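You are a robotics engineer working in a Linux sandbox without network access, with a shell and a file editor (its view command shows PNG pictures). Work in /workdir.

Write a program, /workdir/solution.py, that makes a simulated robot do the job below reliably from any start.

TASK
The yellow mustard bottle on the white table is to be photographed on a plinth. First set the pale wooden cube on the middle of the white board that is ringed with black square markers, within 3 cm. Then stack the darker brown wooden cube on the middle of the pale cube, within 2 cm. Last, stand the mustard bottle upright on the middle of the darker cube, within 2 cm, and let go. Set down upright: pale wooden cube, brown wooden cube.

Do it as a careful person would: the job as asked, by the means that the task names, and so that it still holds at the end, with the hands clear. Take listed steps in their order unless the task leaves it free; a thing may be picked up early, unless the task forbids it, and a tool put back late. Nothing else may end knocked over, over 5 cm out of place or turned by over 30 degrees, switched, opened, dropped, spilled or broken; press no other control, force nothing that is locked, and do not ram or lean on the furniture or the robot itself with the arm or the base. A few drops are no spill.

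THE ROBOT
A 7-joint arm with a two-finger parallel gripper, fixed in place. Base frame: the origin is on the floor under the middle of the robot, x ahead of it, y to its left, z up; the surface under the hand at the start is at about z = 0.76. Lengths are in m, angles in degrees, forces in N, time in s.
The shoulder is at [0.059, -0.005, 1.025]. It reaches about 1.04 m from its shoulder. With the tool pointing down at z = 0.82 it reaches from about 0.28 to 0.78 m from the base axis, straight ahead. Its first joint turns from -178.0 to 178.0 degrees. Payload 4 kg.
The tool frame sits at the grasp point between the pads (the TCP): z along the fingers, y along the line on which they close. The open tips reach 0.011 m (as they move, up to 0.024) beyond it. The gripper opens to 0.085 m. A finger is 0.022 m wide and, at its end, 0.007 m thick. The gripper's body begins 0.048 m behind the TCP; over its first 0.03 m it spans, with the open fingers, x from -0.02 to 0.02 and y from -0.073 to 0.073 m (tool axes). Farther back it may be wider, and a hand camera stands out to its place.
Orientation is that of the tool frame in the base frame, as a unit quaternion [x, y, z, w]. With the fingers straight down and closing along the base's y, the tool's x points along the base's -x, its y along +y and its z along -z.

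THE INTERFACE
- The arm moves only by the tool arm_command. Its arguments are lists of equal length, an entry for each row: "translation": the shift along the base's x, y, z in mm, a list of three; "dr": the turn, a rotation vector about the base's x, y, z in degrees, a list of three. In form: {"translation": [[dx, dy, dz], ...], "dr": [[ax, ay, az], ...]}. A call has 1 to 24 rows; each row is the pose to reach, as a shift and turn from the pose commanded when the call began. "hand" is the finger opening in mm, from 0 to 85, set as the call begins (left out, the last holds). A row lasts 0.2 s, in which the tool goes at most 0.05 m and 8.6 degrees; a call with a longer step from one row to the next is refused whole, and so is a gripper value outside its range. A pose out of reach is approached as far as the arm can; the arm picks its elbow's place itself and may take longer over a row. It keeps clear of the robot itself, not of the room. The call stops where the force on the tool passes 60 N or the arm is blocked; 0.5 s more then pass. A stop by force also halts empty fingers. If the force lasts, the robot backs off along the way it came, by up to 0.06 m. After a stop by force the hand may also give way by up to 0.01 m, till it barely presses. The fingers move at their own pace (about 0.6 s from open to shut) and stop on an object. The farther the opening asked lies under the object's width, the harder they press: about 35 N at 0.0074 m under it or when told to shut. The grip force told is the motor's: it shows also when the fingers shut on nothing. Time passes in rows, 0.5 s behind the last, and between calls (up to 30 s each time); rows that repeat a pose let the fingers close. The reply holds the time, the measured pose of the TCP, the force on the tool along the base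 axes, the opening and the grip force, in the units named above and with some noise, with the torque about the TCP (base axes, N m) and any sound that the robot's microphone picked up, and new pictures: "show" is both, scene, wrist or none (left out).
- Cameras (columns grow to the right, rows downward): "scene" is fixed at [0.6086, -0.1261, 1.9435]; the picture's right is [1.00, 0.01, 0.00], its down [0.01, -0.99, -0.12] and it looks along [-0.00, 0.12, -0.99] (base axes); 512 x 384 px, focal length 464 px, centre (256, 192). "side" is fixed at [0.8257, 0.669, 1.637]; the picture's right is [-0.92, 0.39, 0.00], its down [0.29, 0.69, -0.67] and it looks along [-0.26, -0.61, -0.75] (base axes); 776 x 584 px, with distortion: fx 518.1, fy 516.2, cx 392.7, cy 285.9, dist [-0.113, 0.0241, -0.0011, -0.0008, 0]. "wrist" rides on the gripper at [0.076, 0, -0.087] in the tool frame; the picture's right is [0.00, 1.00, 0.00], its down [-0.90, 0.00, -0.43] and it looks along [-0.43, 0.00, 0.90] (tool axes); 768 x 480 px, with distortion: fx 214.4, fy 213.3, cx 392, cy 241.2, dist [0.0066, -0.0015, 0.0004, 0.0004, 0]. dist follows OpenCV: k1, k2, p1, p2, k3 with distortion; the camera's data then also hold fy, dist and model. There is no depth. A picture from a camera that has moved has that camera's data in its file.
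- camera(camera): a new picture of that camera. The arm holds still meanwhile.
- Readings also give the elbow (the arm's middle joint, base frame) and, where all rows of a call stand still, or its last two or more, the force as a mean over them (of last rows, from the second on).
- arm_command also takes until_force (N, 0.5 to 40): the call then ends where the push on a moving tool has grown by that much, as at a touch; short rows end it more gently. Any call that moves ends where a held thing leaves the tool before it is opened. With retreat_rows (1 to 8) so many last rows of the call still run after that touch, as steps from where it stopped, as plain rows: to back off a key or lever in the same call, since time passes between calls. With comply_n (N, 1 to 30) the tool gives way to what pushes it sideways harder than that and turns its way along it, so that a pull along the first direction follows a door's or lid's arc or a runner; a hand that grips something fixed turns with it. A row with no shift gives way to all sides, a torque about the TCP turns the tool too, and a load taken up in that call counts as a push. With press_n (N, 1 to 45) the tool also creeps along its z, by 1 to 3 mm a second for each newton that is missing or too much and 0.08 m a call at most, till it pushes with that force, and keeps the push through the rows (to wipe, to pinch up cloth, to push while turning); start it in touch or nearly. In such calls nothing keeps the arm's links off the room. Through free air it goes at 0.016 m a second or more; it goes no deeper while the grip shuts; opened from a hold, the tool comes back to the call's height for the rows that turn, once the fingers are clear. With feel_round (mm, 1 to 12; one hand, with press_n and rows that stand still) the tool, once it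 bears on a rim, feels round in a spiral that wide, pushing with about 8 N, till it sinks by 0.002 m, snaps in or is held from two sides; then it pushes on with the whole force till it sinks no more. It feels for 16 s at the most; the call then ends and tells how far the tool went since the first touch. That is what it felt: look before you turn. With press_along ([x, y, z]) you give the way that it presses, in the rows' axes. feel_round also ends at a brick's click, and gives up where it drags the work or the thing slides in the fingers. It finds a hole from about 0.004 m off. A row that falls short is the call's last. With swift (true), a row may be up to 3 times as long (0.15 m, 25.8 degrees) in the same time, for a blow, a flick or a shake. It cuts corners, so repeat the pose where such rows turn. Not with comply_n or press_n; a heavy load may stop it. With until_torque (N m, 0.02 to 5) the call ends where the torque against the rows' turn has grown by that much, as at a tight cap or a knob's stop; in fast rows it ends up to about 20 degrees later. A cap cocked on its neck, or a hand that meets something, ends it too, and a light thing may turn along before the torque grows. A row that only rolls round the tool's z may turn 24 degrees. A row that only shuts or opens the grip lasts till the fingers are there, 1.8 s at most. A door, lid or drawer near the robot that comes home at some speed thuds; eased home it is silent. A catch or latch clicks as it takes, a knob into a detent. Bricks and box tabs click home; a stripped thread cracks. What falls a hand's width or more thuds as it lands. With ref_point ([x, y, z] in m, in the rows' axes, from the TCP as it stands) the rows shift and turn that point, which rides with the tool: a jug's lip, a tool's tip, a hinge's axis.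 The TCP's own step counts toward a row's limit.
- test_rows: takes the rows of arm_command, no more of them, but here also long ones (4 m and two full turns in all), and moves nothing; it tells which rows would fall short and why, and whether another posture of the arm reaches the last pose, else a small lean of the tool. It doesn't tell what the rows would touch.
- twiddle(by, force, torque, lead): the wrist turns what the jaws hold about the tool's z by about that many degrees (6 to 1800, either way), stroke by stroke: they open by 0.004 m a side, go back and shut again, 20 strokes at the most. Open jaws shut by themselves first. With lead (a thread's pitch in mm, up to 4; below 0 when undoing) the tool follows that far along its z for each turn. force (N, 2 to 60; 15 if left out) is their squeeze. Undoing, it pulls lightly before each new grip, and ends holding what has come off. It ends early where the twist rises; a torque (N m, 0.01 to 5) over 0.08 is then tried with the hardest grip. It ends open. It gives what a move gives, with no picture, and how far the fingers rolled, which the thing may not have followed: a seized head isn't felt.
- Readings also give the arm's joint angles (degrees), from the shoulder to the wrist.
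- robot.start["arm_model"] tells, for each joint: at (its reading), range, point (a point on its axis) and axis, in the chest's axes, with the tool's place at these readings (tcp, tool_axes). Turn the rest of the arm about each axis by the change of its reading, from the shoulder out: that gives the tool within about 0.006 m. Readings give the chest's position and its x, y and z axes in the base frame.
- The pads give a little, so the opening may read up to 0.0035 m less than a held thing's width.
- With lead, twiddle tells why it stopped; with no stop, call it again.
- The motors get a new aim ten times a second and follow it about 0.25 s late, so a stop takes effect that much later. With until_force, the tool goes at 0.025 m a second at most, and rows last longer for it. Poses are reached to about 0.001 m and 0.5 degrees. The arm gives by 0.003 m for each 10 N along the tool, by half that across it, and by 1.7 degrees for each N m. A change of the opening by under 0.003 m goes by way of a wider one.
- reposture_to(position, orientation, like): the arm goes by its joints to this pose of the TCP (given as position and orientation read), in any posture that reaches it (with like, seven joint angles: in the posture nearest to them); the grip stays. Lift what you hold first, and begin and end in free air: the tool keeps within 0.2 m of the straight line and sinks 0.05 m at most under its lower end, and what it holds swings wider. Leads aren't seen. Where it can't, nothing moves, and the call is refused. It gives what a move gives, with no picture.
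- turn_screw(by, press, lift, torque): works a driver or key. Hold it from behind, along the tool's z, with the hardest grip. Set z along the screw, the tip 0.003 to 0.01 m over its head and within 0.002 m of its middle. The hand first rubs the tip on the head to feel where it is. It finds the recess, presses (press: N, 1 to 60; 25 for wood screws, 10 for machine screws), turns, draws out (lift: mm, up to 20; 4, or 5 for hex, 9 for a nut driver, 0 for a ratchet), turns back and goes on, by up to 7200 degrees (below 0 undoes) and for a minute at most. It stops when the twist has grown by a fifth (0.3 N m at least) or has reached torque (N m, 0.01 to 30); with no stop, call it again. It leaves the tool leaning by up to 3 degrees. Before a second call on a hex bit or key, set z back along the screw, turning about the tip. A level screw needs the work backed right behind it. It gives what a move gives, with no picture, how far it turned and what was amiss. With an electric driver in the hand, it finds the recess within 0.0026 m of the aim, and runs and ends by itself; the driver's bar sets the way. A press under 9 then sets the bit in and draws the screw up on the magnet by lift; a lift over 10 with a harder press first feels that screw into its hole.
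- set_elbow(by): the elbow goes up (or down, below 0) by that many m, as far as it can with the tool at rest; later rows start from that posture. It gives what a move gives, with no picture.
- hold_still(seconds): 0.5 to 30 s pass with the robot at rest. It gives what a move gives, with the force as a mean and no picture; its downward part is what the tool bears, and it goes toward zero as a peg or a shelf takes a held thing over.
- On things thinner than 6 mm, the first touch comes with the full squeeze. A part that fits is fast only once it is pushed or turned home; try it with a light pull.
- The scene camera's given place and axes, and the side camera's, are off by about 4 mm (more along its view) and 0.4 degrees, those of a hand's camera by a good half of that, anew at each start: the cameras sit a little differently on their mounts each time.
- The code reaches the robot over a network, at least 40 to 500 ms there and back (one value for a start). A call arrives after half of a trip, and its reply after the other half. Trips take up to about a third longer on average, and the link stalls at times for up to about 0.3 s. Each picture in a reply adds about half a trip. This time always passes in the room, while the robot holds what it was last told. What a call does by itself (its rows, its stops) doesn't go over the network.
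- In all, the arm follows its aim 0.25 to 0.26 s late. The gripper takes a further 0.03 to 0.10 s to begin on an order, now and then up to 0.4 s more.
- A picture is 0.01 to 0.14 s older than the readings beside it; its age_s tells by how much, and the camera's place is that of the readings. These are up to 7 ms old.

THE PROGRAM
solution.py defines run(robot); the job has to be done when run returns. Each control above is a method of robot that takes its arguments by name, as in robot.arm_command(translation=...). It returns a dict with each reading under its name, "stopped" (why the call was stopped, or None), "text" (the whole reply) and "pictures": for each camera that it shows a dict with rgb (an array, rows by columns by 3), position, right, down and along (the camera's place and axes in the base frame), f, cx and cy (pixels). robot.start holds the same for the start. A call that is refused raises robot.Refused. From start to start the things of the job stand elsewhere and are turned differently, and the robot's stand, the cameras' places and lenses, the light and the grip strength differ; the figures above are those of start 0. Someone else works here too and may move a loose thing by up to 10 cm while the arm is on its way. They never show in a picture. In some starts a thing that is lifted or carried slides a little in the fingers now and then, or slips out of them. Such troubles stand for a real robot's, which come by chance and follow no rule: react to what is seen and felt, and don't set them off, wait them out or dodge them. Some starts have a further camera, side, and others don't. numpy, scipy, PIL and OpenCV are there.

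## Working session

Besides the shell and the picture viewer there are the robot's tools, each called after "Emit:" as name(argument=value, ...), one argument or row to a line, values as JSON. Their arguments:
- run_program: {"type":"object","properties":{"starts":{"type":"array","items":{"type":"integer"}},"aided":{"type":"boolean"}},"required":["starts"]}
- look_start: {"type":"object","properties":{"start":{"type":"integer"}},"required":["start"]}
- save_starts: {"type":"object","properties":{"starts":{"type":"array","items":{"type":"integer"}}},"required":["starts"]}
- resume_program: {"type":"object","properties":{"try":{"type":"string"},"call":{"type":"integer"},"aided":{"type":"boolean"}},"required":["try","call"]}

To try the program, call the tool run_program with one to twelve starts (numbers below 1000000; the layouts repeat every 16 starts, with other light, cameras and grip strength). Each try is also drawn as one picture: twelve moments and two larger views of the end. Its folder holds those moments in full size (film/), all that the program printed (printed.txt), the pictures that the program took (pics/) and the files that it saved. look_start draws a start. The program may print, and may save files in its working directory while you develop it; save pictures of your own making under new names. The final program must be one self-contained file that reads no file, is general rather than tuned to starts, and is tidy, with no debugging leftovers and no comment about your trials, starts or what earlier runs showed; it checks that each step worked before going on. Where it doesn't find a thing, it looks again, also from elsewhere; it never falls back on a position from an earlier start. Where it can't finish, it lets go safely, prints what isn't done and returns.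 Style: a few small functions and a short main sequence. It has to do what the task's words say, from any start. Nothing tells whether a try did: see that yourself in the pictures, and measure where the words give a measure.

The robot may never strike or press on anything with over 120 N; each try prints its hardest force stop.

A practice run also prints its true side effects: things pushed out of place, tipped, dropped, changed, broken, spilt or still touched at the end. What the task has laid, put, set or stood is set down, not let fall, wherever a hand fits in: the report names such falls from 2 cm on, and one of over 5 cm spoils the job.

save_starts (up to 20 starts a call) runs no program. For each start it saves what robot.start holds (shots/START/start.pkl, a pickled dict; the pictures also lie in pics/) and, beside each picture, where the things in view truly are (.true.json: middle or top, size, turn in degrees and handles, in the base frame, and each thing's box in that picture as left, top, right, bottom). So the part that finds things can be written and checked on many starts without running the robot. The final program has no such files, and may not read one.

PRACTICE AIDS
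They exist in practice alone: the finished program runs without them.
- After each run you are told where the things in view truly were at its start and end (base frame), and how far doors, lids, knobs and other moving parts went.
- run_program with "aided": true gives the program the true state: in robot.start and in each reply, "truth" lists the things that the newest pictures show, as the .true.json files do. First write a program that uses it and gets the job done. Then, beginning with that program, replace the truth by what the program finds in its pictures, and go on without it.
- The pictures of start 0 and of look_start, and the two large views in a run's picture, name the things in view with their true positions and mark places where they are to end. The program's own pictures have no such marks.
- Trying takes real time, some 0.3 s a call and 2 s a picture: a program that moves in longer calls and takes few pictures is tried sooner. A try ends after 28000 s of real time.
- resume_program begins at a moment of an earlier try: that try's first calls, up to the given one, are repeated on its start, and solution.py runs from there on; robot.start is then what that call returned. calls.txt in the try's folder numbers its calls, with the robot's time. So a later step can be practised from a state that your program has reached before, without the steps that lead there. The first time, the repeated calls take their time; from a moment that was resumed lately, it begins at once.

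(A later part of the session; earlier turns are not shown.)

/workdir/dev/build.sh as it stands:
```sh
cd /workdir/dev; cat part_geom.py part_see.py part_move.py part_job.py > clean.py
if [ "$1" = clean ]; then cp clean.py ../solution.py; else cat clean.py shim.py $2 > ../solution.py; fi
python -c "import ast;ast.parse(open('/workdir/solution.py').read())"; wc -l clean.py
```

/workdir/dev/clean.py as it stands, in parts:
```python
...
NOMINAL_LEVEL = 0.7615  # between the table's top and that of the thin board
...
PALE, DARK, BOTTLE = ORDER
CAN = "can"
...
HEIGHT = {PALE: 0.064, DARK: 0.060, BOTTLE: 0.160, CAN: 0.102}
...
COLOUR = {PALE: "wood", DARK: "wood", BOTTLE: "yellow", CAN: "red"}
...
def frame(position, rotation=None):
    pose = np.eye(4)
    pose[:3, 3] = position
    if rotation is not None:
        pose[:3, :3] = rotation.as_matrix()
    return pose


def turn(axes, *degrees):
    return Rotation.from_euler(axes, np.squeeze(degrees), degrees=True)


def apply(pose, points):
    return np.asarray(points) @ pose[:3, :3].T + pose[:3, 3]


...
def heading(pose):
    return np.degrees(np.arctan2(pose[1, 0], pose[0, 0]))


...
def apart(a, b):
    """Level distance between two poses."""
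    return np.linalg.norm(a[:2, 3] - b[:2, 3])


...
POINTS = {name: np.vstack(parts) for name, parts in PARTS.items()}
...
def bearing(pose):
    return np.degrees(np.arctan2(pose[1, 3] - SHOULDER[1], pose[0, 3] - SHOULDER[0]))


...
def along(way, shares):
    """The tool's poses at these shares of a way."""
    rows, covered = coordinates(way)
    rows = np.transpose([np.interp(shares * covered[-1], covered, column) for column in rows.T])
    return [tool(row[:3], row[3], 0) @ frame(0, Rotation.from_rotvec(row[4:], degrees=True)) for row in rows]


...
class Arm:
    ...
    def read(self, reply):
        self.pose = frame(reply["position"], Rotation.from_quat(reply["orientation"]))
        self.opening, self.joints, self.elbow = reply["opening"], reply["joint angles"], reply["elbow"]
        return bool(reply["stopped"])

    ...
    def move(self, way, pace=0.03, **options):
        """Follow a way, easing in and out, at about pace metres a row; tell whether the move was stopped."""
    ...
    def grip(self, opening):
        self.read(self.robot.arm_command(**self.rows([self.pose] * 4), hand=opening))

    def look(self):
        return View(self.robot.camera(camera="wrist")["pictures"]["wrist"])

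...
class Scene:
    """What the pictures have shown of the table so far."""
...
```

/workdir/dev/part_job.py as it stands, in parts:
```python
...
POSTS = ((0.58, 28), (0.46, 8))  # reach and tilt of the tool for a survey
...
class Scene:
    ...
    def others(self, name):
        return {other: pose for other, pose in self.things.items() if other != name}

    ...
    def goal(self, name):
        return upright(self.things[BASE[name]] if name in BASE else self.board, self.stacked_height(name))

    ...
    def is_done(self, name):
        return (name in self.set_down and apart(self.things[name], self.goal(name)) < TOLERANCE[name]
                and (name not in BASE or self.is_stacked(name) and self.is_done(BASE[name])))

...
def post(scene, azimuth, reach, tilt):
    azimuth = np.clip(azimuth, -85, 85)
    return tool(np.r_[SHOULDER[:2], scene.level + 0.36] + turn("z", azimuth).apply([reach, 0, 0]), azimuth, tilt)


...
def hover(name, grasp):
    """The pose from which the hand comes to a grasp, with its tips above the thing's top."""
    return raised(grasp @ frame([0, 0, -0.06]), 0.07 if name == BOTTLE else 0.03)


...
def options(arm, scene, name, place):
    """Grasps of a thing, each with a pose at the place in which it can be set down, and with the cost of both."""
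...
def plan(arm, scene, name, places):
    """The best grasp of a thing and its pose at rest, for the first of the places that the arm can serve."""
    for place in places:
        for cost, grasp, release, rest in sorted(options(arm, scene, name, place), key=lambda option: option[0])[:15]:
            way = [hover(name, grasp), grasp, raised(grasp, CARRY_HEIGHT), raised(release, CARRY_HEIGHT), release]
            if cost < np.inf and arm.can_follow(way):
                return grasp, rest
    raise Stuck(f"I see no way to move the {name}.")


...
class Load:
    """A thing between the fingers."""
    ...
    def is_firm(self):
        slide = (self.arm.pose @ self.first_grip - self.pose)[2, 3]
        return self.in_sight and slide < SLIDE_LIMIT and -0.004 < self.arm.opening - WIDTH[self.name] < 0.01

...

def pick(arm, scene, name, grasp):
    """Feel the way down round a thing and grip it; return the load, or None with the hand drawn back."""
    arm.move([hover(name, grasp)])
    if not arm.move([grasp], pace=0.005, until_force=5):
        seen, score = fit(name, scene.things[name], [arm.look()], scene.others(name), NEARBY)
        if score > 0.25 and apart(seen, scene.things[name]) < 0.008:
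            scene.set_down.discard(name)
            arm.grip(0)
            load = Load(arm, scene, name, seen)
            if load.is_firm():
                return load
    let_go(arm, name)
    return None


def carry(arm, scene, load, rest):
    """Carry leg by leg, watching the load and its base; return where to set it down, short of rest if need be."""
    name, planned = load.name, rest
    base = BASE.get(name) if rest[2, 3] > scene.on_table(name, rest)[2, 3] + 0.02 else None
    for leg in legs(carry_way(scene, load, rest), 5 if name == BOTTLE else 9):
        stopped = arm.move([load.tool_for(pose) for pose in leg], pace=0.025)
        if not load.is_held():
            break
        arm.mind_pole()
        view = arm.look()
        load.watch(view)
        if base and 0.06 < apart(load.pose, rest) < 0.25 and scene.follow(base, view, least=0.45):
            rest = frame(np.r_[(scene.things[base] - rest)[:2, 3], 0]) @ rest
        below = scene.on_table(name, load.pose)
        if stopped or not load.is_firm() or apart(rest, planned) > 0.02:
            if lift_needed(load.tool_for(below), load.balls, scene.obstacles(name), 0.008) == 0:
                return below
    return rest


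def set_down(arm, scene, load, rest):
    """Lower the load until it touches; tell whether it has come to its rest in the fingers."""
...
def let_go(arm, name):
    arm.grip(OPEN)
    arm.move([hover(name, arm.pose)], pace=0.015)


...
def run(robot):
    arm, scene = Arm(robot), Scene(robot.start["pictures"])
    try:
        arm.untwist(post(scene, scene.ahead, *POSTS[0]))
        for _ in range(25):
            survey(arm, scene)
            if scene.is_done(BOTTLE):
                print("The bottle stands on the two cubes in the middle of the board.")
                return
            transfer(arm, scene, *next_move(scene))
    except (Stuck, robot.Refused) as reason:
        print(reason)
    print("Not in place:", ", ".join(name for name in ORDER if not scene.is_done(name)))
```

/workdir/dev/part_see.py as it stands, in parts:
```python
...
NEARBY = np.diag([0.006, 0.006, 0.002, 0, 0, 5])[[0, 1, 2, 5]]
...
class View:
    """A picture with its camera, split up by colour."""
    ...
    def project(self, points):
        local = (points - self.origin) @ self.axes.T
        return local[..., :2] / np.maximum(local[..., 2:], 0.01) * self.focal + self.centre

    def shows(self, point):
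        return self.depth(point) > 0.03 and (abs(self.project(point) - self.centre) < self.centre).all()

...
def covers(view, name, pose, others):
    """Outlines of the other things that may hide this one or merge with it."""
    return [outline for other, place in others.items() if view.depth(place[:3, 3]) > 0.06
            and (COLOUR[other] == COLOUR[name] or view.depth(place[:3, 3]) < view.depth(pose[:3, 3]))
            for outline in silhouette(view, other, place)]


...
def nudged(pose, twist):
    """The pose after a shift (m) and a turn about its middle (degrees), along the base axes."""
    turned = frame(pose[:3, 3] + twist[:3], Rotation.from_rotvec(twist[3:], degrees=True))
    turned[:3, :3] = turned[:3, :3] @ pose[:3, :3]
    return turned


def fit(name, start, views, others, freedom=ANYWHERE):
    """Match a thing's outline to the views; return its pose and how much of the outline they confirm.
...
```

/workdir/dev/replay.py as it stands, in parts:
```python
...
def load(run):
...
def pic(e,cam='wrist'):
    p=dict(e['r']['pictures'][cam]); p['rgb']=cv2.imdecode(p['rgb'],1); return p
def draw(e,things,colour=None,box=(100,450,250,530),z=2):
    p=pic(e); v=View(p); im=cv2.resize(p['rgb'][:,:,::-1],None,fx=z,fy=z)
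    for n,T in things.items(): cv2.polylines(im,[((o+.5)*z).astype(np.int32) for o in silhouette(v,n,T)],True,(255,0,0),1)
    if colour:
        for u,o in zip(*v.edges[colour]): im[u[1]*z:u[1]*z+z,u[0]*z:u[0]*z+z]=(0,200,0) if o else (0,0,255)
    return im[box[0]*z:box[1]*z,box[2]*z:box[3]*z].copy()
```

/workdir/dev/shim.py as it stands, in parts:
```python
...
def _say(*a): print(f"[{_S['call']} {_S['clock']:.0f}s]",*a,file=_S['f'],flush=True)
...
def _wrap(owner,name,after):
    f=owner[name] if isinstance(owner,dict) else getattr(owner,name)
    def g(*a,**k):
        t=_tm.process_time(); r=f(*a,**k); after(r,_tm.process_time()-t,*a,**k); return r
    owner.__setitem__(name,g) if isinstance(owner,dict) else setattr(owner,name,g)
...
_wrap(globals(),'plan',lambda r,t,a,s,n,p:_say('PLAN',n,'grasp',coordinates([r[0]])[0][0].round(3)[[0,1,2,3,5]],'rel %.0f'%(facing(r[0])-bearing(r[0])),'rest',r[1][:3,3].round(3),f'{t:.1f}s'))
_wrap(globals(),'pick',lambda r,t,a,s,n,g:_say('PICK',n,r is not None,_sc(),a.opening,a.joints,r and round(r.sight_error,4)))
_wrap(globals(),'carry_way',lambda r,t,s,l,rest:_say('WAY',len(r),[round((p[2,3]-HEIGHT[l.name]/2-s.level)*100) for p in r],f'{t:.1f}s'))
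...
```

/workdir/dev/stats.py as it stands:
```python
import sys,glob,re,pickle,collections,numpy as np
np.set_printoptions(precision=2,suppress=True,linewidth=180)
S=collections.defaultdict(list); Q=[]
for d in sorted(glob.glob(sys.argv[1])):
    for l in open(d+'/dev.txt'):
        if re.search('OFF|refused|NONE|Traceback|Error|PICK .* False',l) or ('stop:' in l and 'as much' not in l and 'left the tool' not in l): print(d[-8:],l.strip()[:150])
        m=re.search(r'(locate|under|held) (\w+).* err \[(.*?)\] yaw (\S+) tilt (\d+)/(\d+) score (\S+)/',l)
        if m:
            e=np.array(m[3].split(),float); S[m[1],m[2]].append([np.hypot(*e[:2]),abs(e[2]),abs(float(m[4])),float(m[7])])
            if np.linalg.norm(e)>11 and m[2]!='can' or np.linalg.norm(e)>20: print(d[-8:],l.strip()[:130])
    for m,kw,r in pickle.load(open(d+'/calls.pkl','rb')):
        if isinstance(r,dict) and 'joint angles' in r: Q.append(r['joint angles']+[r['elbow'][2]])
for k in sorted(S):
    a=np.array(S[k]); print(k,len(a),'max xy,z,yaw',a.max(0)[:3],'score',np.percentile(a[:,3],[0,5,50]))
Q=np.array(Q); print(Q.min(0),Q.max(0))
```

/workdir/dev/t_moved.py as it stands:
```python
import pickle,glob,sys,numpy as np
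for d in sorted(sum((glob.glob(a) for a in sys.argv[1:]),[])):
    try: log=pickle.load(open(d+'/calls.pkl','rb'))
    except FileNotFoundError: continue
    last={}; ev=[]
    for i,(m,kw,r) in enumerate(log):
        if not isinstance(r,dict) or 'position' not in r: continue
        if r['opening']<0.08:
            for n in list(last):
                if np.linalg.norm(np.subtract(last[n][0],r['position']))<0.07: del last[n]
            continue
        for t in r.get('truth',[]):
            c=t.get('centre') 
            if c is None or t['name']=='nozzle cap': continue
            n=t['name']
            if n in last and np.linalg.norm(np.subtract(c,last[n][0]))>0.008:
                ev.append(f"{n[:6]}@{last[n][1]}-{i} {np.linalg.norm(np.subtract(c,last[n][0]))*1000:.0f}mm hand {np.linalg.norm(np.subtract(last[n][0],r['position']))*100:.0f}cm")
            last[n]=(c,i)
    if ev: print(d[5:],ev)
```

View /workdir/pics/m.png

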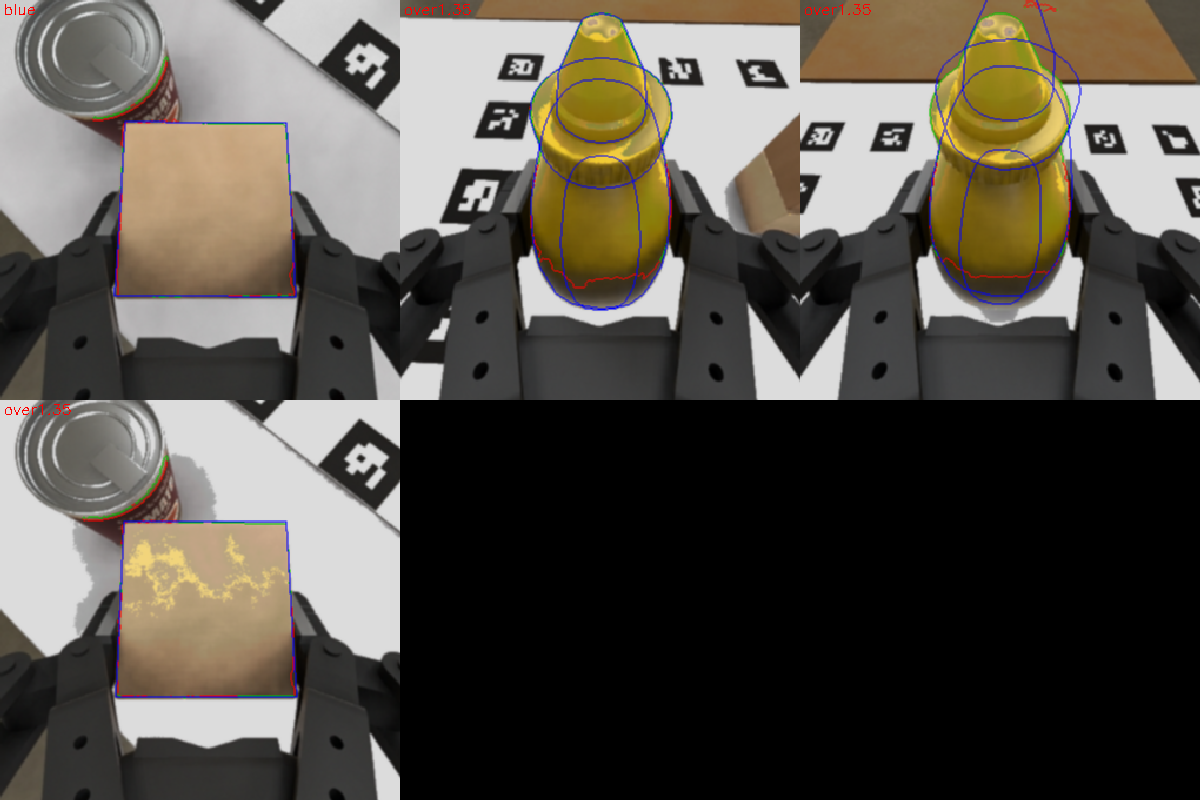

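```bash
cd /workdir/dev; python - <<'E'
def sub(f,a,b):
    s=open(f).read(); assert s.count(a)==1,(f,a); open(f,'w').write(s.replace(a,b))
sub('part_see.py','''(COLOUR[other] == COLOUR[name] or view.depth''','''(COLOUR[other] in (COLOUR[name], "red") or view.depth''')
E
sh build.sh; cd ..; python - <<'E'
import pickle,glob,json,numpy as np,time
exec(open('/workdir/dev/clean.py').read())
bad=0;n=0;errs=[]
for d in sorted(glob.glob('shots/*'),key=lambda s:int(s[6:])):
    st=pickle.load(open(d+'/start.pkl','rb')); sc=Scene(st['pictures'])
    tr={t['name']:t for f in glob.glob(d+'/pics/*.true.json') for t in (lambda j:j if isinstance(j,list) else j.get('things',j))(json.load(open(f))) if t['name']!='marker board' or 'top' in t}
    b=bearing(frame(tr['marker board']['top'])) if 'marker board' in tr else np.nan
    c=np.linalg.norm(sc.things[CAN][:2,3]-tr['soup can']['centre'][:2]) if CAN in sc.things and 'soup can' in tr else np.nan
    errs.append((sc.ahead-b,c))
    if abs(sc.ahead-b)>17 or c>.025 or (CAN in sc.things)!=('soup can' in tr): print(d,round(sc.ahead-b),round(c,3),CAN in sc.things,'soup can' in tr)
print(np.nanpercentile(np.abs(errs),[50,90,100],axis=0))
E
```

```text
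855 clean.py
shots/0 -5 nan True False
shots/2 -5 nan True False
shots/3 -5 nan True False
shots/5 5 nan True False
shots/8 3 nan False True
shots/9 6 nan True False
shots/10 -4 nan True False
shots/11 -1 nan True False
shots/12 -2 nan True False
shots/14 -4 nan True False
shots/15 0 nan True False
shots/211 -5 nan True False
shots/300 1 nan True False
shots/302 -5 nan True False
shots/303 -2 nan True False
shots/305 1 nan True False
shots/307 -5 nan True False
shots/309 0 nan True False
shots/315 -2 nan True False
shots/321 -1 nan True False
shots/322 4 nan True False
shots/323 -4 nan True False
shots/324 -5 nan True False
shots/326 4 nan True False
shots/328 -2 nan True False
shots/330 -2 nan True False
shots/331 1 nan True False
shots/333 -3 nan True False
shots/335 0 nan True False
shots/339 -5 nan True False
shots/342 -1 nan True False
shots/345 2 nan True False
shots/350 15 nan False True
shots/351 -4 nan True False
shots/358 -5 nan True False
shots/359 1 nan True False
shots/362 -6 nan True False
shots/363 -6 nan True False
shots/364 1 nan True False
shots/366 4 nan False True
shots/369 0 nan True False
shots/372 -3 nan True False
shots/374 -1 nan True False
shots/378 0 nan True False
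shots/383 -1 nan True False
shots/384 -4 nan True False
shots/389 -1 nan True False
shots/391 1 nan True False
shots/393 2 nan True False
shots/395 -2 nan True False
shots/397 3 nan True False
shots/398 4 nan True False
shots/399 -1 nan True False
[[3.21731325e+00 3.45408132e-03]
 [5.39270849e+00 6.01167386e-03]
 [1.49331253e+01 1.13561451e-02]]
```

Emit:
run_program(
  starts=[211,355,375,344,301,357,398,310,366,393,332,384],
  aided=true,
)

```text
start 211: the program ran to its end; ended at 235 s after 134 calls; force stops 0; side effects: none; picture: runs/017_start211/film.png
truly, at the start (base frame, m): pale wooden cube middle [0.299, 0.279, 0.792], turned 118.0 degrees; marker board top [0.237, 0.755, 0.763], turned 88.0 degrees; dark wooden cube middle [0.351, 0.456, 0.79], turned 142.0 degrees; mustard bottle middle [0.036, 0.835, 0.843], turned 90.0 degrees
truly, at the end (base frame, m): pale wooden cube middle [0.236, 0.754, 0.795], turned 76.0 degrees; marker board top [0.237, 0.755, 0.763], turned 88.0 degrees; dark wooden cube middle [0.237, 0.753, 0.857], turned 166.0 degrees; mustard bottle middle [0.237, 0.754, 0.967], turned 76.0 degrees; nozzle cap middle [0.237, 0.754, 1.056], turned 76.0 degrees; soup can middle [-0.075, 0.39, 0.811], turned 90.0 degrees
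The bottle stands on the two cubes in the middle of the board.

start 355: the program ran to its end; ended at 245 s after 128 calls; force stops 0; side effects: none; picture: runs/017_start355/film.png
truly, at the start (base frame, m): pale wooden cube middle [0.299, 0.279, 0.792], turned 118.0 degrees; marker board top [0.237, 0.755, 0.763], turned 88.0 degrees; dark wooden cube middle [0.351, 0.456, 0.79], turned 142.0 degrees; mustard bottle middle [0.036, 0.835, 0.843], turned 90.0 degrees; soup can middle [-0.075, 0.39, 0.811], turned 90.0 degrees
truly, at the end (base frame, m): pale wooden cube middle [0.238, 0.754, 0.795], turned 77.0 degrees; marker board top [0.237, 0.755, 0.763], turned 88.0 degrees; dark wooden cube middle [0.238, 0.754, 0.857], turned 167.0 degrees; mustard bottle middle [0.24, 0.754, 0.967], turned 75.0 degrees; nozzle cap middle [0.24, 0.754, 1.056], turned 75.0 degrees; soup can middle [-0.075, 0.39, 0.811], turned 90.0 degrees
The bottle stands on the two cubes in the middle of the board.

start 375: the program ran to its end; ended at 202 s after 120 calls; force stops 0; side effects: none; picture: runs/017_start375/film.png
truly, at the start (base frame, m): pale wooden cube middle [0.25, 0.25, 0.792], turned -100.0 degrees; marker board top [0.61, 0.528, 0.763], turned 43.0 degrees; dark wooden cube middle [0.5, 0.085, 0.79], turned 117.0 degrees; mustard bottle middle [0.515, 0.631, 0.843], turned 45.0 degrees
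truly, at the end (base frame, m): pale wooden cube middle [0.612, 0.529, 0.795], turned 134.0 degrees; marker board top [0.61, 0.528, 0.763], turned 43.0 degrees; dark wooden cube middle [0.612, 0.53, 0.857], turned 134.0 degrees; mustard bottle middle [0.615, 0.529, 0.967], turned 41.0 degrees; nozzle cap middle [0.615, 0.529, 1.056], turned 41.0 degrees; soup can middle [0.132, 0.491, 0.811], turned 45.0 degrees
The bottle stands on the two cubes in the middle of the board.

start 344: the program ran to its end; ended at 276 s after 140 calls; force stops 0; side effects: none; picture: runs/017_start344/film.png
truly, at the start (base frame, m): pale wooden cube middle [0.073, 0.639, 0.792], turned 171.0 degrees; marker board top [0.443, 0.696, 0.763], turned 43.0 degrees; dark wooden cube middle [0.373, 0.222, 0.79], turned -21.0 degrees; mustard bottle middle [0.301, 0.754, 0.843], turned 45.0 degrees; soup can middle [-0.036, 0.658, 0.811], turned 45.0 degrees; nozzle cap middle [0.301, 0.754, 0.932], turned 45.0 degrees
truly, at the end (base frame, m): pale wooden cube middle [0.442, 0.699, 0.795], turned 151.0 degrees; marker board top [0.443, 0.696, 0.763], turned 43.0 degrees; dark wooden cube middle [0.443, 0.7, 0.857], turned 62.0 degrees; mustard bottle middle [0.444, 0.701, 0.967], turned 63.0 degrees; nozzle cap middle [0.444, 0.701, 1.056], turned 63.0 degrees
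The bottle stands on the two cubes in the middle of the board.

start 301: the program ran to its end; ended at 229 s after 119 calls; force stops 0; side effects: none; picture: runs/017_start301/film.png
truly, at the start (base frame, m): pale wooden cube middle [0.311, 0.537, 0.792], turned 58.0 degrees; marker board top [0.675, 0.588, 0.763], turned 43.0 degrees; dark wooden cube middle [0.506, 0.194, 0.79], turned -133.0 degrees; mustard bottle middle [0.416, 0.732, 0.843], turned 45.0 degrees; soup can middle [0.197, 0.55, 0.811], turned 45.0 degrees
truly, at the end (base frame, m): pale wooden cube middle [0.678, 0.588, 0.795], turned -46.0 degrees; marker board top [0.675, 0.588, 0.763], turned 43.0 degrees; dark wooden cube middle [0.679, 0.588, 0.857], turned -136.0 degrees; mustard bottle middle [0.679, 0.588, 0.967], turned 44.0 degrees; nozzle cap middle [0.68, 0.588, 1.056], turned 44.0 degrees; soup can middle [0.197, 0.55, 0.811], turned 45.0 degrees
The bottle stands on the two cubes in the middle of the board.

start 357: the program ran to its end; ended at 236 s after 124 calls; force stops 0; side effects: none; picture: runs/017_start357/film.png
truly, at the start (base frame, m): pale wooden cube middle [0.351, 0.072, 0.792], turned -156.0 degrees; marker board top [0.755, -0.099, 0.763], turned -2.0 degrees; dark wooden cube middle [0.448, -0.016, 0.79], turned -57.0 degrees; mustard bottle middle [0.721, 0.082, 0.843], turned 0.0 degrees; soup can middle [0.39, 0.212, 0.811], turned 0.0 degrees; nozzle cap middle [0.721, 0.082, 0.932], turned 0.0 degrees
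truly, at the end (base frame, m): pale wooden cube middle [0.755, -0.101, 0.795], turned 82.0 degrees; marker board top [0.755, -0.099, 0.763], turned -2.0 degrees; dark wooden cube middle [0.752, -0.101, 0.857], turned -9.0 degrees; mustard bottle middle [0.752, -0.096, 0.967], turned -9.0 degrees; nozzle cap middle [0.752, -0.096, 1.056], turned -9.0 degrees; marker board middle [0.755, -0.099, 0.761], turned -2.0 degrees; soup can middle [0.39, 0.212, 0.811], turned 0.0 degrees
The dark cube was not where I reached for it.
The bottle stands on the two cubes in the middle of the board.

start 398: the program ran to its end; ended at 369 s after 180 calls; force stops 0; side effects: none; picture: runs/017_start398/film.png
truly, at the start (base frame, m): pale wooden cube middle [0.278, 0.097, 0.792], turned 115.0 degrees; marker board top [0.847, -0.011, 0.763], turned -2.0 degrees; dark wooden cube middle [0.516, -0.054, 0.79], turned -147.0 degrees; mustard bottle middle [0.694, 0.081, 0.843], turned 0.0 degrees; nozzle cap middle [0.694, 0.081, 0.932], turned 0.0 degrees
truly, at the end (base frame, m): pale wooden cube middle [0.85, -0.011, 0.795], turned 179.0 degrees; marker board top [0.847, -0.011, 0.763], turned -2.0 degrees; dark wooden cube middle [0.85, -0.011, 0.857], turned 179.0 degrees; mustard bottle middle [0.849, -0.009, 0.967], turned -3.0 degrees; nozzle cap middle [0.849, -0.009, 1.056], turned -3.0 degrees; soup can middle [0.483, 0.3, 0.811], turned 0.0 degrees
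The pale cube slipped out of the fingers.
The pale cube slipped out of the fingers.
The pale cube slipped out of the fingers.
The bottle stands on the two cubes in the middle of the board.

start 310: the program ran to its end; ended at 244 s after 147 calls; force stops 0; side effects: none; picture: runs/017_start310/film.png
truly, at the start (base frame, m): pale wooden cube middle [0.429, 0.048, 0.792], turned 32.0 degrees; marker board top [0.834, -0.111, 0.763], turned -2.0 degrees; dark wooden cube middle [0.497, -0.467, 0.79], turned -141.0 degrees; mustard bottle middle [0.612, 0.277, 0.84], turned 0.0 degrees; nozzle cap middle [0.612, 0.277, 0.929], turned 0.0 degrees; soup can middle [0.47, 0.2, 0.811], turned 0.0 degrees
truly, at the end (base frame, m): pale wooden cube middle [0.834, -0.114, 0.795], turned 82.0 degrees; marker board top [0.834, -0.111, 0.763], turned -2.0 degrees; dark wooden cube middle [0.835, -0.113, 0.857], turned -98.0 degrees; mustard bottle middle [0.834, -0.114, 0.967], turned -10.0 degrees; nozzle cap middle [0.834, -0.114, 1.056], turned -10.0 degrees; soup can middle [0.47, 0.2, 0.811], turned 0.0 degrees
truly, parts that move: scale power button slides from 0 (shut) to 2 (open) mm: -0 at the start, -0 to -0 on the way, -0 at the end; kitchen scale tare button slides from 0 (shut) to 2 (open) mm: -0 at the start, -0 to -0 on the way, -0 at the end
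The bottle stands on the two cubes in the middle of the board.

start 366: the program ran to its end; ended at 205 s after 117 calls; force stops 0; side effects: none; picture: runs/017_start366/film.png
truly, at the start (base frame, m): pale wooden cube middle [0.278, 0.097, 0.792], turned 115.0 degrees; marker board top [0.847, -0.011, 0.763], turned -2.0 degrees; dark wooden cube middle [0.516, -0.054, 0.79], turned -147.0 degrees; mustard bottle middle [0.694, 0.081, 0.843], turned 0.0 degrees; nozzle cap middle [0.694, 0.081, 0.932], turned 0.0 degrees; soup can middle [0.483, 0.3, 0.811], turned 0.0 degrees
truly, at the end (base frame, m): pale wooden cube middle [0.848, -0.011, 0.795], turned 0.0 degrees; marker board top [0.847, -0.011, 0.763], turned -2.0 degrees; dark wooden cube middle [0.848, -0.009, 0.857], turned 179.0 degrees; mustard bottle middle [0.85, -0.008, 0.967], turned -2.0 degrees; nozzle cap middle [0.85, -0.008, 1.056], turned -2.0 degrees; soup can middle [0.483, 0.3, 0.811], turned 0.0 degrees
The bottle stands on the two cubes in the middle of the board.

start 393: the program ran to its end; ended at 287 s after 163 calls; force stops 0; side effects: none; picture: runs/017_start393/film.png
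truly, at the start (base frame, m): pale wooden cube middle [0.246, 0.395, 0.792], turned -88.0 degrees; marker board top [0.554, 0.584, 0.763], turned 43.0 degrees; dark wooden cube middle [0.297, 0.222, 0.79], turned -175.0 degrees; mustard bottle middle [0.483, 0.728, 0.843], turned 45.0 degrees
truly, at the end (base frame, m): pale wooden cube middle [0.555, 0.585, 0.795], turned -130.0 degrees; marker board top [0.555, 0.584, 0.763], turned 43.0 degrees; dark wooden cube middle [0.552, 0.586, 0.857], turned -40.0 degrees; mustard bottle middle [0.548, 0.589, 0.967], turned 49.0 degrees; nozzle cap middle [0.548, 0.589, 1.056], turned 49.0 degrees
The pale cube slipped out of the fingers.
The pale cube slipped out of the fingers.
The bottle stands on the two cubes in the middle of the board.

start 332: the program ran to its end; ended at 228 s after 126 calls; force stops 0; side effects: none; picture: runs/017_start332/film.png
truly, at the start (base frame, m): pale wooden cube middle [0.464, 0.236, 0.792], turned 66.0 degrees; marker board top [0.707, 0.431, 0.763], turned 43.0 degrees; dark wooden cube middle [0.602, 0.067, 0.79], turned 75.0 degrees; mustard bottle middle [0.367, 0.496, 0.843], turned 45.0 degrees; nozzle cap middle [0.367, 0.496, 0.932], turned 45.0 degrees; soup can middle [0.228, 0.394, 0.811], turned 45.0 degrees
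truly, at the end (base frame, m): pale wooden cube middle [0.708, 0.431, 0.795], turned 34.0 degrees; marker board top [0.707, 0.431, 0.763], turned 43.0 degrees; dark wooden cube middle [0.709, 0.434, 0.857], turned 124.0 degrees; mustard bottle middle [0.712, 0.435, 0.967], turned 34.0 degrees; nozzle cap middle [0.712, 0.435, 1.056], turned 34.0 degrees; soup can middle [0.228, 0.394, 0.811], turned 45.0 degrees
The pale cube slipped out of the fingers.
The bottle stands on the two cubes in the middle of the board.

start 384: the program ran to its end; ended at 305 s after 153 calls; force stops 0; side effects: none; picture: runs/017_start384/film.png
truly, at the start (base frame, m): pale wooden cube middle [0.455, 0.167, 0.792], turned -118.0 degrees; marker board top [0.869, -0.011, 0.763], turned -2.0 degrees; dark wooden cube middle [0.449, -0.262, 0.79], turned -98.0 degrees; mustard bottle middle [0.814, 0.178, 0.843], turned 0.0 degrees
truly, at the end (base frame, m): pale wooden cube middle [0.872, -0.011, 0.795], turned 179.0 degrees; marker board top [0.869, -0.011, 0.763], turned -2.0 degrees; dark wooden cube middle [0.873, -0.011, 0.857], turned -91.0 degrees; mustard bottle middle [0.873, -0.011, 0.967], turned -2.0 degrees; nozzle cap middle [0.873, -0.011, 1.056], turned -2.0 degrees; soup can middle [0.504, 0.3, 0.811], turned 0.0 degrees
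The dark cube slipped out of the fingers.
The dark cube slipped out of the fingers.
The bottle stands on the two cubes in the middle of the board.
```

```bash
cd /workdir; python dev/stats.py 'runs/017_*' | cut -c1-150; cat > dev/t_slip.py <<'E'
import pickle,glob,sys,numpy as np,collections
W={'pale':(.06,.032),'dark':(.058,.03),'must':(.054,.08)}
ev=collections.defaultdict(list); tilts=[]
for d in sorted(sum((glob.glob(a) for a in sys.argv[1:]),[])):
    try: log=pickle.load(open(d+'/calls.pkl','rb'))
    except FileNotFoundError: continue
    tr={}; held=None
    for i,(m,kw,r) in enumerate(log):
        if not isinstance(r,dict) or 'position' not in r: continue
        for t in r.get('truth',[]):
            if t['name'][:4] in W:
                tr[t['name'][:4]]=t
                if t.get('tilt',0)>12: tilts.append((d[5:],i,t['name'][:4],t['tilt']))
        if kw.get('hand')==0:
            held=min(tr,key=lambda n:np.linalg.norm(np.subtract(tr[n]['centre'],r['position']))); z0=r['position'][2]; op=r['opening']; ev[held,'grips'].append(0)
        elif kw.get('hand')==85: held=None
        elif held and r['opening']<.012:
            ev[held,'out'].append(round((r['position'][2]-z0)*100)); held=None
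        elif held and r['opening']<op-.004:
            ev[held,'narrow'].append(round((r['position'][2]-z0)*100)); op=0
for k,v in sorted(ev.items()): print(k,len(v),sorted(v) if k[1]!='grips' else '')
print(tilts)
E
python dev/t_slip.py 'runs/00[7-9]_*' 'runs/01*'
```

```text
start211 [112 196s]  locate dark cube NONE score 0.16/13 0.5s
start211 [115 200s]  locate dark cube NONE score 0.28/16 0.7s
start211 [118 206s]  locate dark cube NONE score 0.01/19 0.8s
start310 [47 80s]  locate dark cube err [ 8. 13.  1.] yaw 0 tilt 0/0 score 0.85/1 0.0s
start344 [18 29s]  locate dark cube NONE score 0.85/54 2.4s
start355 [106 202s]  locate dark cube NONE score 0.18/25 1.4s
start355 [109 207s]  locate dark cube NONE score 0.40/25 1.2s
start355 [112 213s]  locate dark cube NONE score 0.00/19 1.0s
start357 [55 109s] PICK dark cube False score -0.21/1 0.0852 [43.2, 22.9, 14.1, 128.8, 51.2, 39.1, -130.6] None
start357 [79 149s]  locate pale cube NONE score 0.41/4 0.2s
start366 [0 0s]  locate can NONE score 0.03/8 0.2s
start366 [102 175s]  locate dark cube NONE score 0.06/19 0.9s
start366 [104 180s]  locate dark cube NONE score 0.28/22 1.0s
start375 [0 0s]  locate can NONE score 0.06/4 0.2s
start375 [53 92s]  locate dark cube err [ 17. -21.   1.] yaw -2 tilt 0/0 score 0.94/1 0.0s
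start375 [107 179s]  locate dark cube NONE score 0.34/19 0.8s
start393 [149 261s]  locate dark cube NONE score 0.13/16 0.7s
start398 [13 34s]    OFF [-4.  1.  2.] [ 0.  0. -0.] [-11.7, 23.4, 10.7, 127.8, -32.9, 60.3, 159.2]
start398 [80 168s]    OFF [ 3.  1. -2.] [ 0. -0.  0.] [-1.0, 14.7, 0.0, 77.6, -0.1, 70.9, 0.2]
start398 [165 338s]  locate dark cube NONE score 0.05/16 0.5s
start398 [167 342s]  locate dark cube NONE score 0.24/22 1.0s
('held', 'bottle') 60 max xy,z,yaw [5.39 4.   3.  ] score [0.17 0.31 0.43]
('held', 'dark') 70 max xy,z,yaw [4.47 2.   1.  ] score [0.33 0.37 0.58]
('held', 'pale') 77 max xy,z,yaw [5. 2. 1.] score [0.25 0.42 0.55]
('locate', 'bottle') 84 max xy,z,yaw [5.66 2.   4.  ] score [0.37 0.38 0.6 ]
('locate', 'can') 64 max xy,z,yaw [ 6.71  2.   44.  ] score [0.11 0.13 0.33]
('locate', 'dark') 101 max xy,z,yaw [27.02  2.    5.  ] score [0.43 0.48 0.77]
('locate', 'pale') 89 max xy,z,yaw [7.07 2.   3.  ] score [0.4  0.49 0.8 ]
('under', 'dark') 12 max xy,z,yaw [4.47 2.   2.  ] score [0. 0. 0.]
('under', 'pale') 25 max xy,z,yaw [7.07 2.   1.  ] score [0.15 0.18 0.3 ]
[-121.8   -30.3   -90.7    43.9  -148.4   -89.6  -175.1     1.19] [116.4   66.1   82.2  138.2  174.6  102.5  164.8    1.45]
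('dark', 'grips') 62 
('dark', 'narrow') 2 [6, 6]
('dark', 'out') 19 [5, 5, 5, 5, 5, 5, 5, 6, 6, 6, 6, 6, 6, 6, 6, 7, 8, 11, 12]
('must', 'grips') 54 
('must', 'narrow') 12 [5, 5, 5, 6, 6, 6, 6, 6, 6, 6, 6, 6]
('pale', 'grips') 71 
('pale', 'narrow') 3 [5, 6, 6]
('pale', 'out') 26 [5, 5, 5, 5, 5, 5, 5, 5, 5, 5, 5, 5, 5, 6, 6, 6, 6, 6, 6, 6, 6, 6, 7, 8, 11, 15]
[]
```

```bash
cd /workdir; head -22 runs/017_start344/dev.txt | cut -c1-140; python - <<'E'
exec(open('/workdir/dev/replay.py').read())
L=load('017_start344'); es=[e for e in L if e['m']=='camera'][:2]
cv2.imwrite('pics/m.png',np.hstack([draw(e,{n:T for n,T in e['truth'].items() if View(pic(e)).shows(T[:3,3])},'wood',(0,480,0,768),1) for e in es]))
E
```

```text
[0 0s]  locate can err [-2. -2.  1.] yaw -31 tilt 0/0 score 0.20/6 0.3s
[2 5s]    set_elbow [88.2, 21.4, -1.3, 78.2, -4.3, 78.7, 71.2] -> [88.3, 21.4, -1.3, 78.2, -4.2, 78.7, 71.2] clock: 5.1 | position: [0.0409,
[4 9s]    set_elbow [82.2, 20.4, 2.4, 77.5, -9.9, 77.1, 61.5] -> [82.2, 20.5, 2.3, 77.6, -9.9, 77.0, 61.6] clock: 8.6 | position: [0.091, 0.
[6 12s]    set_elbow [79.4, 19.3, 8.3, 77.8, -14.6, 73.4, 51.1] -> [79.4, 19.3, 8.3, 77.8, -14.5, 73.3, 51.1] clock: 12.0 | position: [0.144
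[8 15s]    set_elbow [77.9, 17.5, 11.5, 79.4, -15.8, 68.2, 39.2] -> [77.9, 17.4, 11.5, 79.4, -15.8, 68.3, 39.3] clock: 15.2 | position: [0.1
[10 18s]    set_elbow [79.1, 16.8, 15.3, 80.4, -13.9, 61.2, 24.3] -> [79.1, 16.7, 15.3, 80.4, -13.8, 61.3, 24.3] clock: 18.4 | position: [0.
[12 22s]    set_elbow [82.1, 17.1, 19.9, 79.3, -9.0, 57.0, 6.7] -> [82.2, 17.1, 19.9, 79.4, -8.9, 56.9, 6.7] clock: 21.5 | position: [0.2743
[15 26s]    set_elbow [84.0, 15.1, 22.0, 78.6, -7.5, 69.2, 6.2] -> [84.0, 15.2, 22.0, 78.5, -7.5, 69.4, 6.2] clock: 25.7 | position: [0.2527
[17 29s]    set_elbow [83.7, 14.4, 21.3, 77.1, -5.8, 81.7, 5.0] -> [83.7, 14.4, 21.3, 77.0, -5.8, 81.8, 5.0] clock: 28.6 | position: [0.23, 
[18 29s]  board board err [-2.  4. -4.] yaw 0 tilt 0/0
[18 29s]  locate can err [-4.  3.  1.] yaw -40 tilt 0/0 score 0.39/2 0.1s
[18 29s]  locate bottle err [-3.  3. -2.] yaw 2 tilt 0/0 score 0.64/24 2.5s
[18 29s]  locate dark cube NONE score 0.85/54 2.4s
[18 29s]  locate pale cube err [-3.  1.  1.] yaw -1 tilt 0/0 score 0.82/1 0.1s
[20 38s]    set_elbow [76.0, 11.9, 24.4, 81.3, -6.3, 75.0, 7.2] -> [76.1, 11.9, 24.3, 81.3, -6.3, 75.0, 7.2] clock: 38.4 | position: [0.3118
[27 49s]  board board err [-2.  5. -2.] yaw 1 tilt 0/0
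[27 49s]  locate can err [-4.  5.  1.] yaw -38 tilt 0/0 score 0.40/5 0.3s
[27 49s]  locate dark cube err [-1.  4.  1.] yaw -0 tilt 0/0 score 0.72/1 0.1s
[27 49s] SURVEY {'pale cube': (False, 376), 'dark cube': (False, 513), 'bottle': (False, 537)} [57.5, 15.1, 36.2, 77.9, -10.2, 81.8, 9.7]
[28 54s]    reposture_to [57.5, 15.1, 36.2, 77.9, -10.2, 81.8, 9.7] -> [31.1, 14.2, -0.4, 76.7, 0.2, 81.3, 0.3] clock: 53.7 | position: [0.4
[29 54s] PLAN pale cube grasp [ 0.069  0.632  0.805 80.493 35.   ] rel -9 rest [0.441 0.701 0.794] 0.7s
[35 67s]    set_elbow [82.6, 24.4, -6.6, 111.2, 35.6, 17.8, -46.5] -> [82.5, 24.4, -6.6, 111.2, 35.6, 17.8, -46.5] clock: 66.9 | position: [
```

View /workdir/pics/m.png

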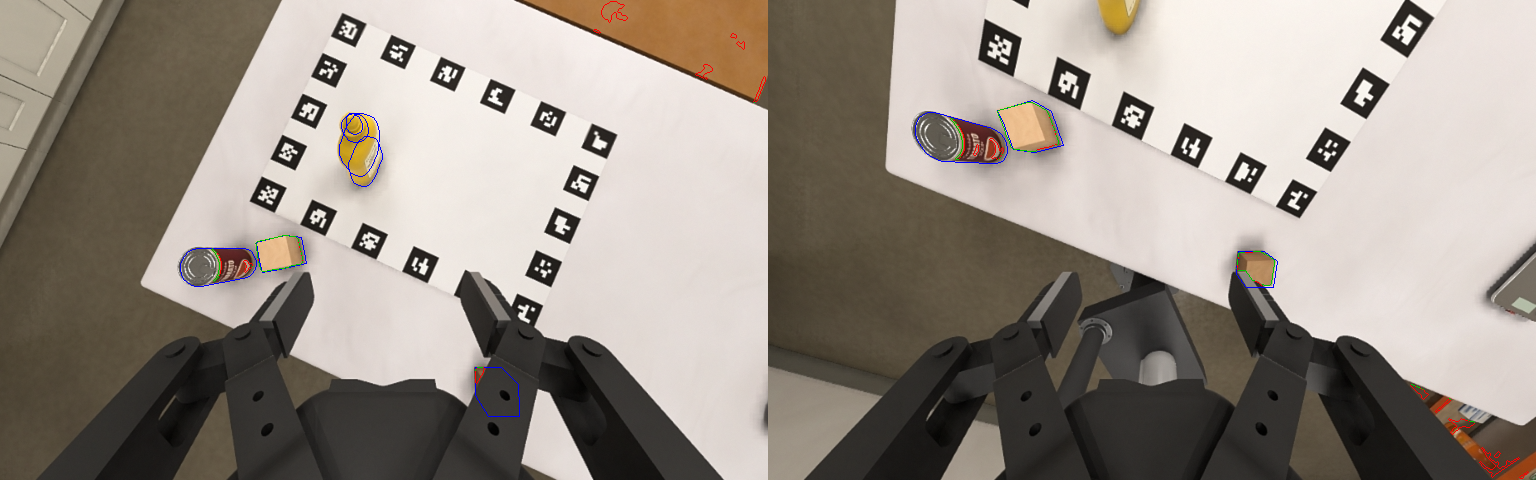

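```bash
cd /workdir; cat > dev/t_tone.py <<'E'
import os; os.environ['OMP_NUM_THREADS']='1'
exec(open('/workdir/dev/replay.py').read()); import glob,multiprocessing; cv2.setNumThreads(1)
def tone(name,pose,views):
    top = apply(pose, [(x, y, HEIGHT[name] / 2) for x in (-0.015, 0, 0.015) for y in (-0.015, 0, 0.015)])
    t = np.hstack([ndimage.map_coordinates(view.paleness * view.masks["wood"], view.project(top).T[::-1], order=0) for view in views])
    return np.median(t[t>0]) if t.any() else np.nan
def job(run):
    out=[];first=None;k=0
    for i,e in enumerate(load(run)):
        if e['m']!='camera' or e['opening']<.08: continue
        tr=e['truth']
        if e['pose'][2,3]>1.115:
            if first is None: first=e; continue
            k+=1; vs=[first,e]; first=None; kind='survey'
            if k>4: continue
        elif i%3==0: vs=[e]; kind='near'
        else: continue
        vs=[View(pic(x)) for x in vs]
        for n in (PALE,DARK):
            if n in tr and not any(apart(tr[n],T)<.04 for m,T in tr.items() if m!=n and T[2,3]>tr[n][2,3]) and (kind=='survey' or .05<apart(tr[n],e['pose'])+e['pose'][2,3]-tr[n][2,3]<.2):
                out.append((kind,n,tone(n,tr[n],vs),run,i))
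    return out
runs=[os.path.basename(d) for a in sys.argv[1:] for d in glob.glob(a)]
with multiprocessing.get_context('fork').Pool(2) as P: o=sum(P.map(job,runs),[])
for kind in('survey','near'):
    for n in(PALE,DARK):
        x=sorted((v for v in o if v[:2]==(kind,n) and np.isfinite(v[2])),key=lambda v:v[2]); a=[v[2] for v in x]
        print(kind,n,len(a),np.percentile(a,[0,2,10,50,90,98,100]).round(2),(x[0] if n==PALE else x[-1])[3:])
E
python dev/t_tone.py 'runs/017_*' 'runs/011_*' 'runs/008_*'
```

```text
survey pale cube 104 [2.29 2.47 2.63 2.93 3.08 3.12 3.14] ('011_start206', 6)
survey dark cube 130 [1.61 1.63 1.67 1.75 1.88 1.91 1.92] ('008_start33', 67)
near pale cube 49 [2.27 2.3  2.36 2.54 2.81 2.9  3.02] ('011_start204', 12)
near dark cube 50 [1.48 1.52 1.53 1.61 1.81 1.91 1.98] ('017_start211', 21)
```

```bash
cd /workdir; python dev/t_moved.py 'runs/00[0-5]_*' 'runs/01[1-9]_*' | cut -c1-220; sed -n '/PLAN dark/,/PICK dark/p' runs/017_start357/dev.txt | head -12 | cut -c1-170
```

```text
011_start201 ['pale w@9-10 39mm hand 10cm', 'pale w@10-14 20mm hand 10cm']
011_start202 ['pale w@11-12 62mm hand 10cm', 'pale w@12-18 25mm hand 11cm']
011_start203 ['dark w@53-54 60mm hand 10cm', 'dark w@54-59 39mm hand 12cm']
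011_start208 ['pale w@10-11 28mm hand 10cm', 'pale w@11-16 59mm hand 10cm']
017_start211 ['pale w@10-11 67mm hand 10cm']
017_start310 ['dark w@45-46 14mm hand 10cm', 'dark w@46-51 67mm hand 12cm']
017_start357 ['dark w@51-52 82mm hand 2cm']
017_start366 ['dark w@50-51 11mm hand 10cm', 'dark w@51-56 68mm hand 11cm']
017_start375 ['dark w@51-52 11mm hand 10cm', 'dark w@52-57 51mm hand 12cm']
017_start384 ['dark w@69-70 56mm hand 10cm', 'dark w@70-74 16mm hand 10cm']
[44 90s] PLAN dark cube grasp [  0.442  -0.012   0.803 -54.533  35.   ] rel -53 rest [ 0.752 -0.103  0.855] 0.8s
[48 96s]  locate dark cube err [-2.  1.  1.] yaw 1 tilt 0/0 score 0.58/4 0.2s
[49 96s]  locate dark cube err [-2.  0.  1.] yaw 0 tilt 0/0 score 0.67/1 0.0s
[50 96s] PLAN dark cube grasp [  0.441  -0.009   0.803 -56.634  35.   ] rel -55 rest [ 0.752 -0.103  0.855] 0.8s
[55 109s] PICK dark cube False score -0.21/1 0.0852 [43.2, 22.9, 14.1, 128.8, 51.2, 39.1, -130.6] None
[64 119s] PLAN dark cube grasp [  0.412  -0.089   0.804 -59.44   25.   ] rel -45 rest [ 0.752 -0.103  0.855] 0.7s
[68 134s]  locate dark cube err [-2. -0.  1.] yaw -0 tilt 0/0 score 0.93/1 0.0s
[69 134s]  locate dark cube err [-2. -0.  1.] yaw -0 tilt 0/0 score 0.93/1 0.0s
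[70 134s]    short: row 6, 7 (row 6: joint 4 at its end (1 is at the shoulder); short by 0.006 m and 8.0 degrees; another posture 
[71 134s] PLAN dark cube grasp [  0.411  -0.087   0.804 -56.33   25.   ] rel -42 rest [ 0.752 -0.103  0.855] 0.8s
[75 145s] PICK dark cube True score 0.63/1 0.0579 [31.5, 33.0, 37.0, 138.2, 77.2, 1.7, -134.7] -0.008
```

```bash
cd /workdir/dev; python - <<'E'
s=open('part_job.py').read()
a=s.index('def pick('); b=s.index('def carry(')
s=s[:a]+'''def approach(arm, scene, name, grasp):
    """Feel the way down round a thing, looking on the way; return its pose as seen, or None if it was moved."""
    arm.move([hover(name, grasp)])
    for pose in along([hover(name, grasp), grasp], np.array([0.35, 0.65, 1])):
        touched = arm.move([pose], pace=0.005, until_force=5)
        seen, score = fit(name, scene.things[name], [arm.look()], scene.others(name), NEARBY)
        if touched or score < 0.15 or apart(seen, scene.things[name]) > 0.008:
            return None
    return seen


def pick(arm, scene, name, grasp):
    """Grip a thing; return the load, or None with the hand open and drawn back."""
    seen = approach(arm, scene, name, grasp)
    if seen is not None:
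        scene.set_down.discard(name)
        arm.grip(0)
        load = Load(arm, scene, name, seen)
        if load.is_firm():
            return load
    let_go(arm, name)
    return None


'''+s[b:]
s=s.replace('range(25)','range(40)')
open('part_job.py','w').write(s)
s=open('shim.py').read()
s=s.replace("_wrap(globals(),'pick',","_wrap(globals(),'approach',lambda r,t,a,s,n,g:_say('APPROACH',n,r is not None,np.round(_scores,2)))\n_wrap(globals(),'pick',")
open('shim.py','w').write(s)
E
sh build.sh; cd ..; cat > dev/t_mc.py <<'E'
import os; os.environ['OMP_NUM_THREADS']=os.environ['OPENBLAS_NUM_THREADS']='1'
exec(open('/workdir/dev/replay.py').read()); import glob,multiprocessing,types
lay={}
for d in glob.glob('runs/008_*')+glob.glob('runs/01[17]_*')+glob.glob('runs/009_*'):
    k=int(d.split('start')[1])%16
    if k in lay: continue
    L=load(os.path.basename(d)); e=[e for e in L if e['m']=='camera'][1]
    b=[t for x in L if isinstance(x['r'],dict) for t in x['r'].get('truth',[]) if t['name']=='marker board' and 'top' in t][0]
    if len(e['truth'])==4: lay[k]=(e['truth'],frame(b['top'],turn('z',b['yaw'])))
def job(k):
    rng=np.random.default_rng(k); things,board=lay[k]; out=[]
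    for t in range(40):
        n=(PALE,DARK)[t%2]; sc=Scene.__new__(Scene); sc.level,sc.board,sc.things,sc.set_down=NOMINAL_LEVEL,board,dict(things),set(); sc.ahead=bearing(board)
        if n==DARK: sc.things[PALE]=sc.goal(PALE)
        a=rng.uniform(0,6.3); r=rng.uniform(.05,.1); sc.things[n]=nudged(things[n],np.r_[r*np.cos(a),r*np.sin(a),0,0,0,rng.uniform(-20,20)])
        gap=min(cdist(apply(sc.things[n],POINTS[n])[:,:2],apply(T,POINTS[m])[:,:2]).min() for m,T in sc.others(n).items())
        edge=(turn('z',-round((heading(board)+2)/45)*45).apply(sc.things[n][:3,3]))[0]
        if gap<.01 or min(apart(sc.things[n],T) for T in sc.others(n).values())<.07 or edge<.27: continue
        arm=types.SimpleNamespace(pose=post(sc,sc.ahead,*POSTS[1]))
        c=min((o[0] for o in options(arm,sc,n,sc.goal(n))),default=np.inf)
        out.append((k,n,round(gap,3),round(np.linalg.norm(sc.things[n][:2,3]),2),c,min(sc.others(n),key=lambda m:apart(sc.things[m],sc.things[n]))))
    return out
with multiprocessing.get_context('fork').Pool(2) as P: o=sum(P.map(job,sorted(lay)),[])
print(len(lay),len(o),[x for x in o if x[4]==np.inf]); print(np.percentile([x[4] for x in o if x[4]<np.inf],[50,90,99,100]))
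E
time python dev/t_mc.py
```

```text
864 clean.py
15 542 []
[0.94293407 1.5652701  1.99100914 3.27052265]
real	2m38.830s
user	5m4.772s
sys	0m0.497s
```

```bash
cd /workdir/dev; sed -i 's/option\[0\])\[:15\]/option[0])[:40]/' part_job.py; cat > extra_redo.py <<'E'

_todo=[(DARK,DARK),(BOTTLE,BOTTLE),(BOTTLE,PALE)]
_survey=survey
def survey(a,s):
    _survey(a,s)
    if _todo and s.is_done(_todo[0][0]):
        s.set_down.discard(_todo.pop(0)[1]); _say('FORCED REDO')
E
sh build.sh dev extra_redo.py
```

```text
864 clean.py
```

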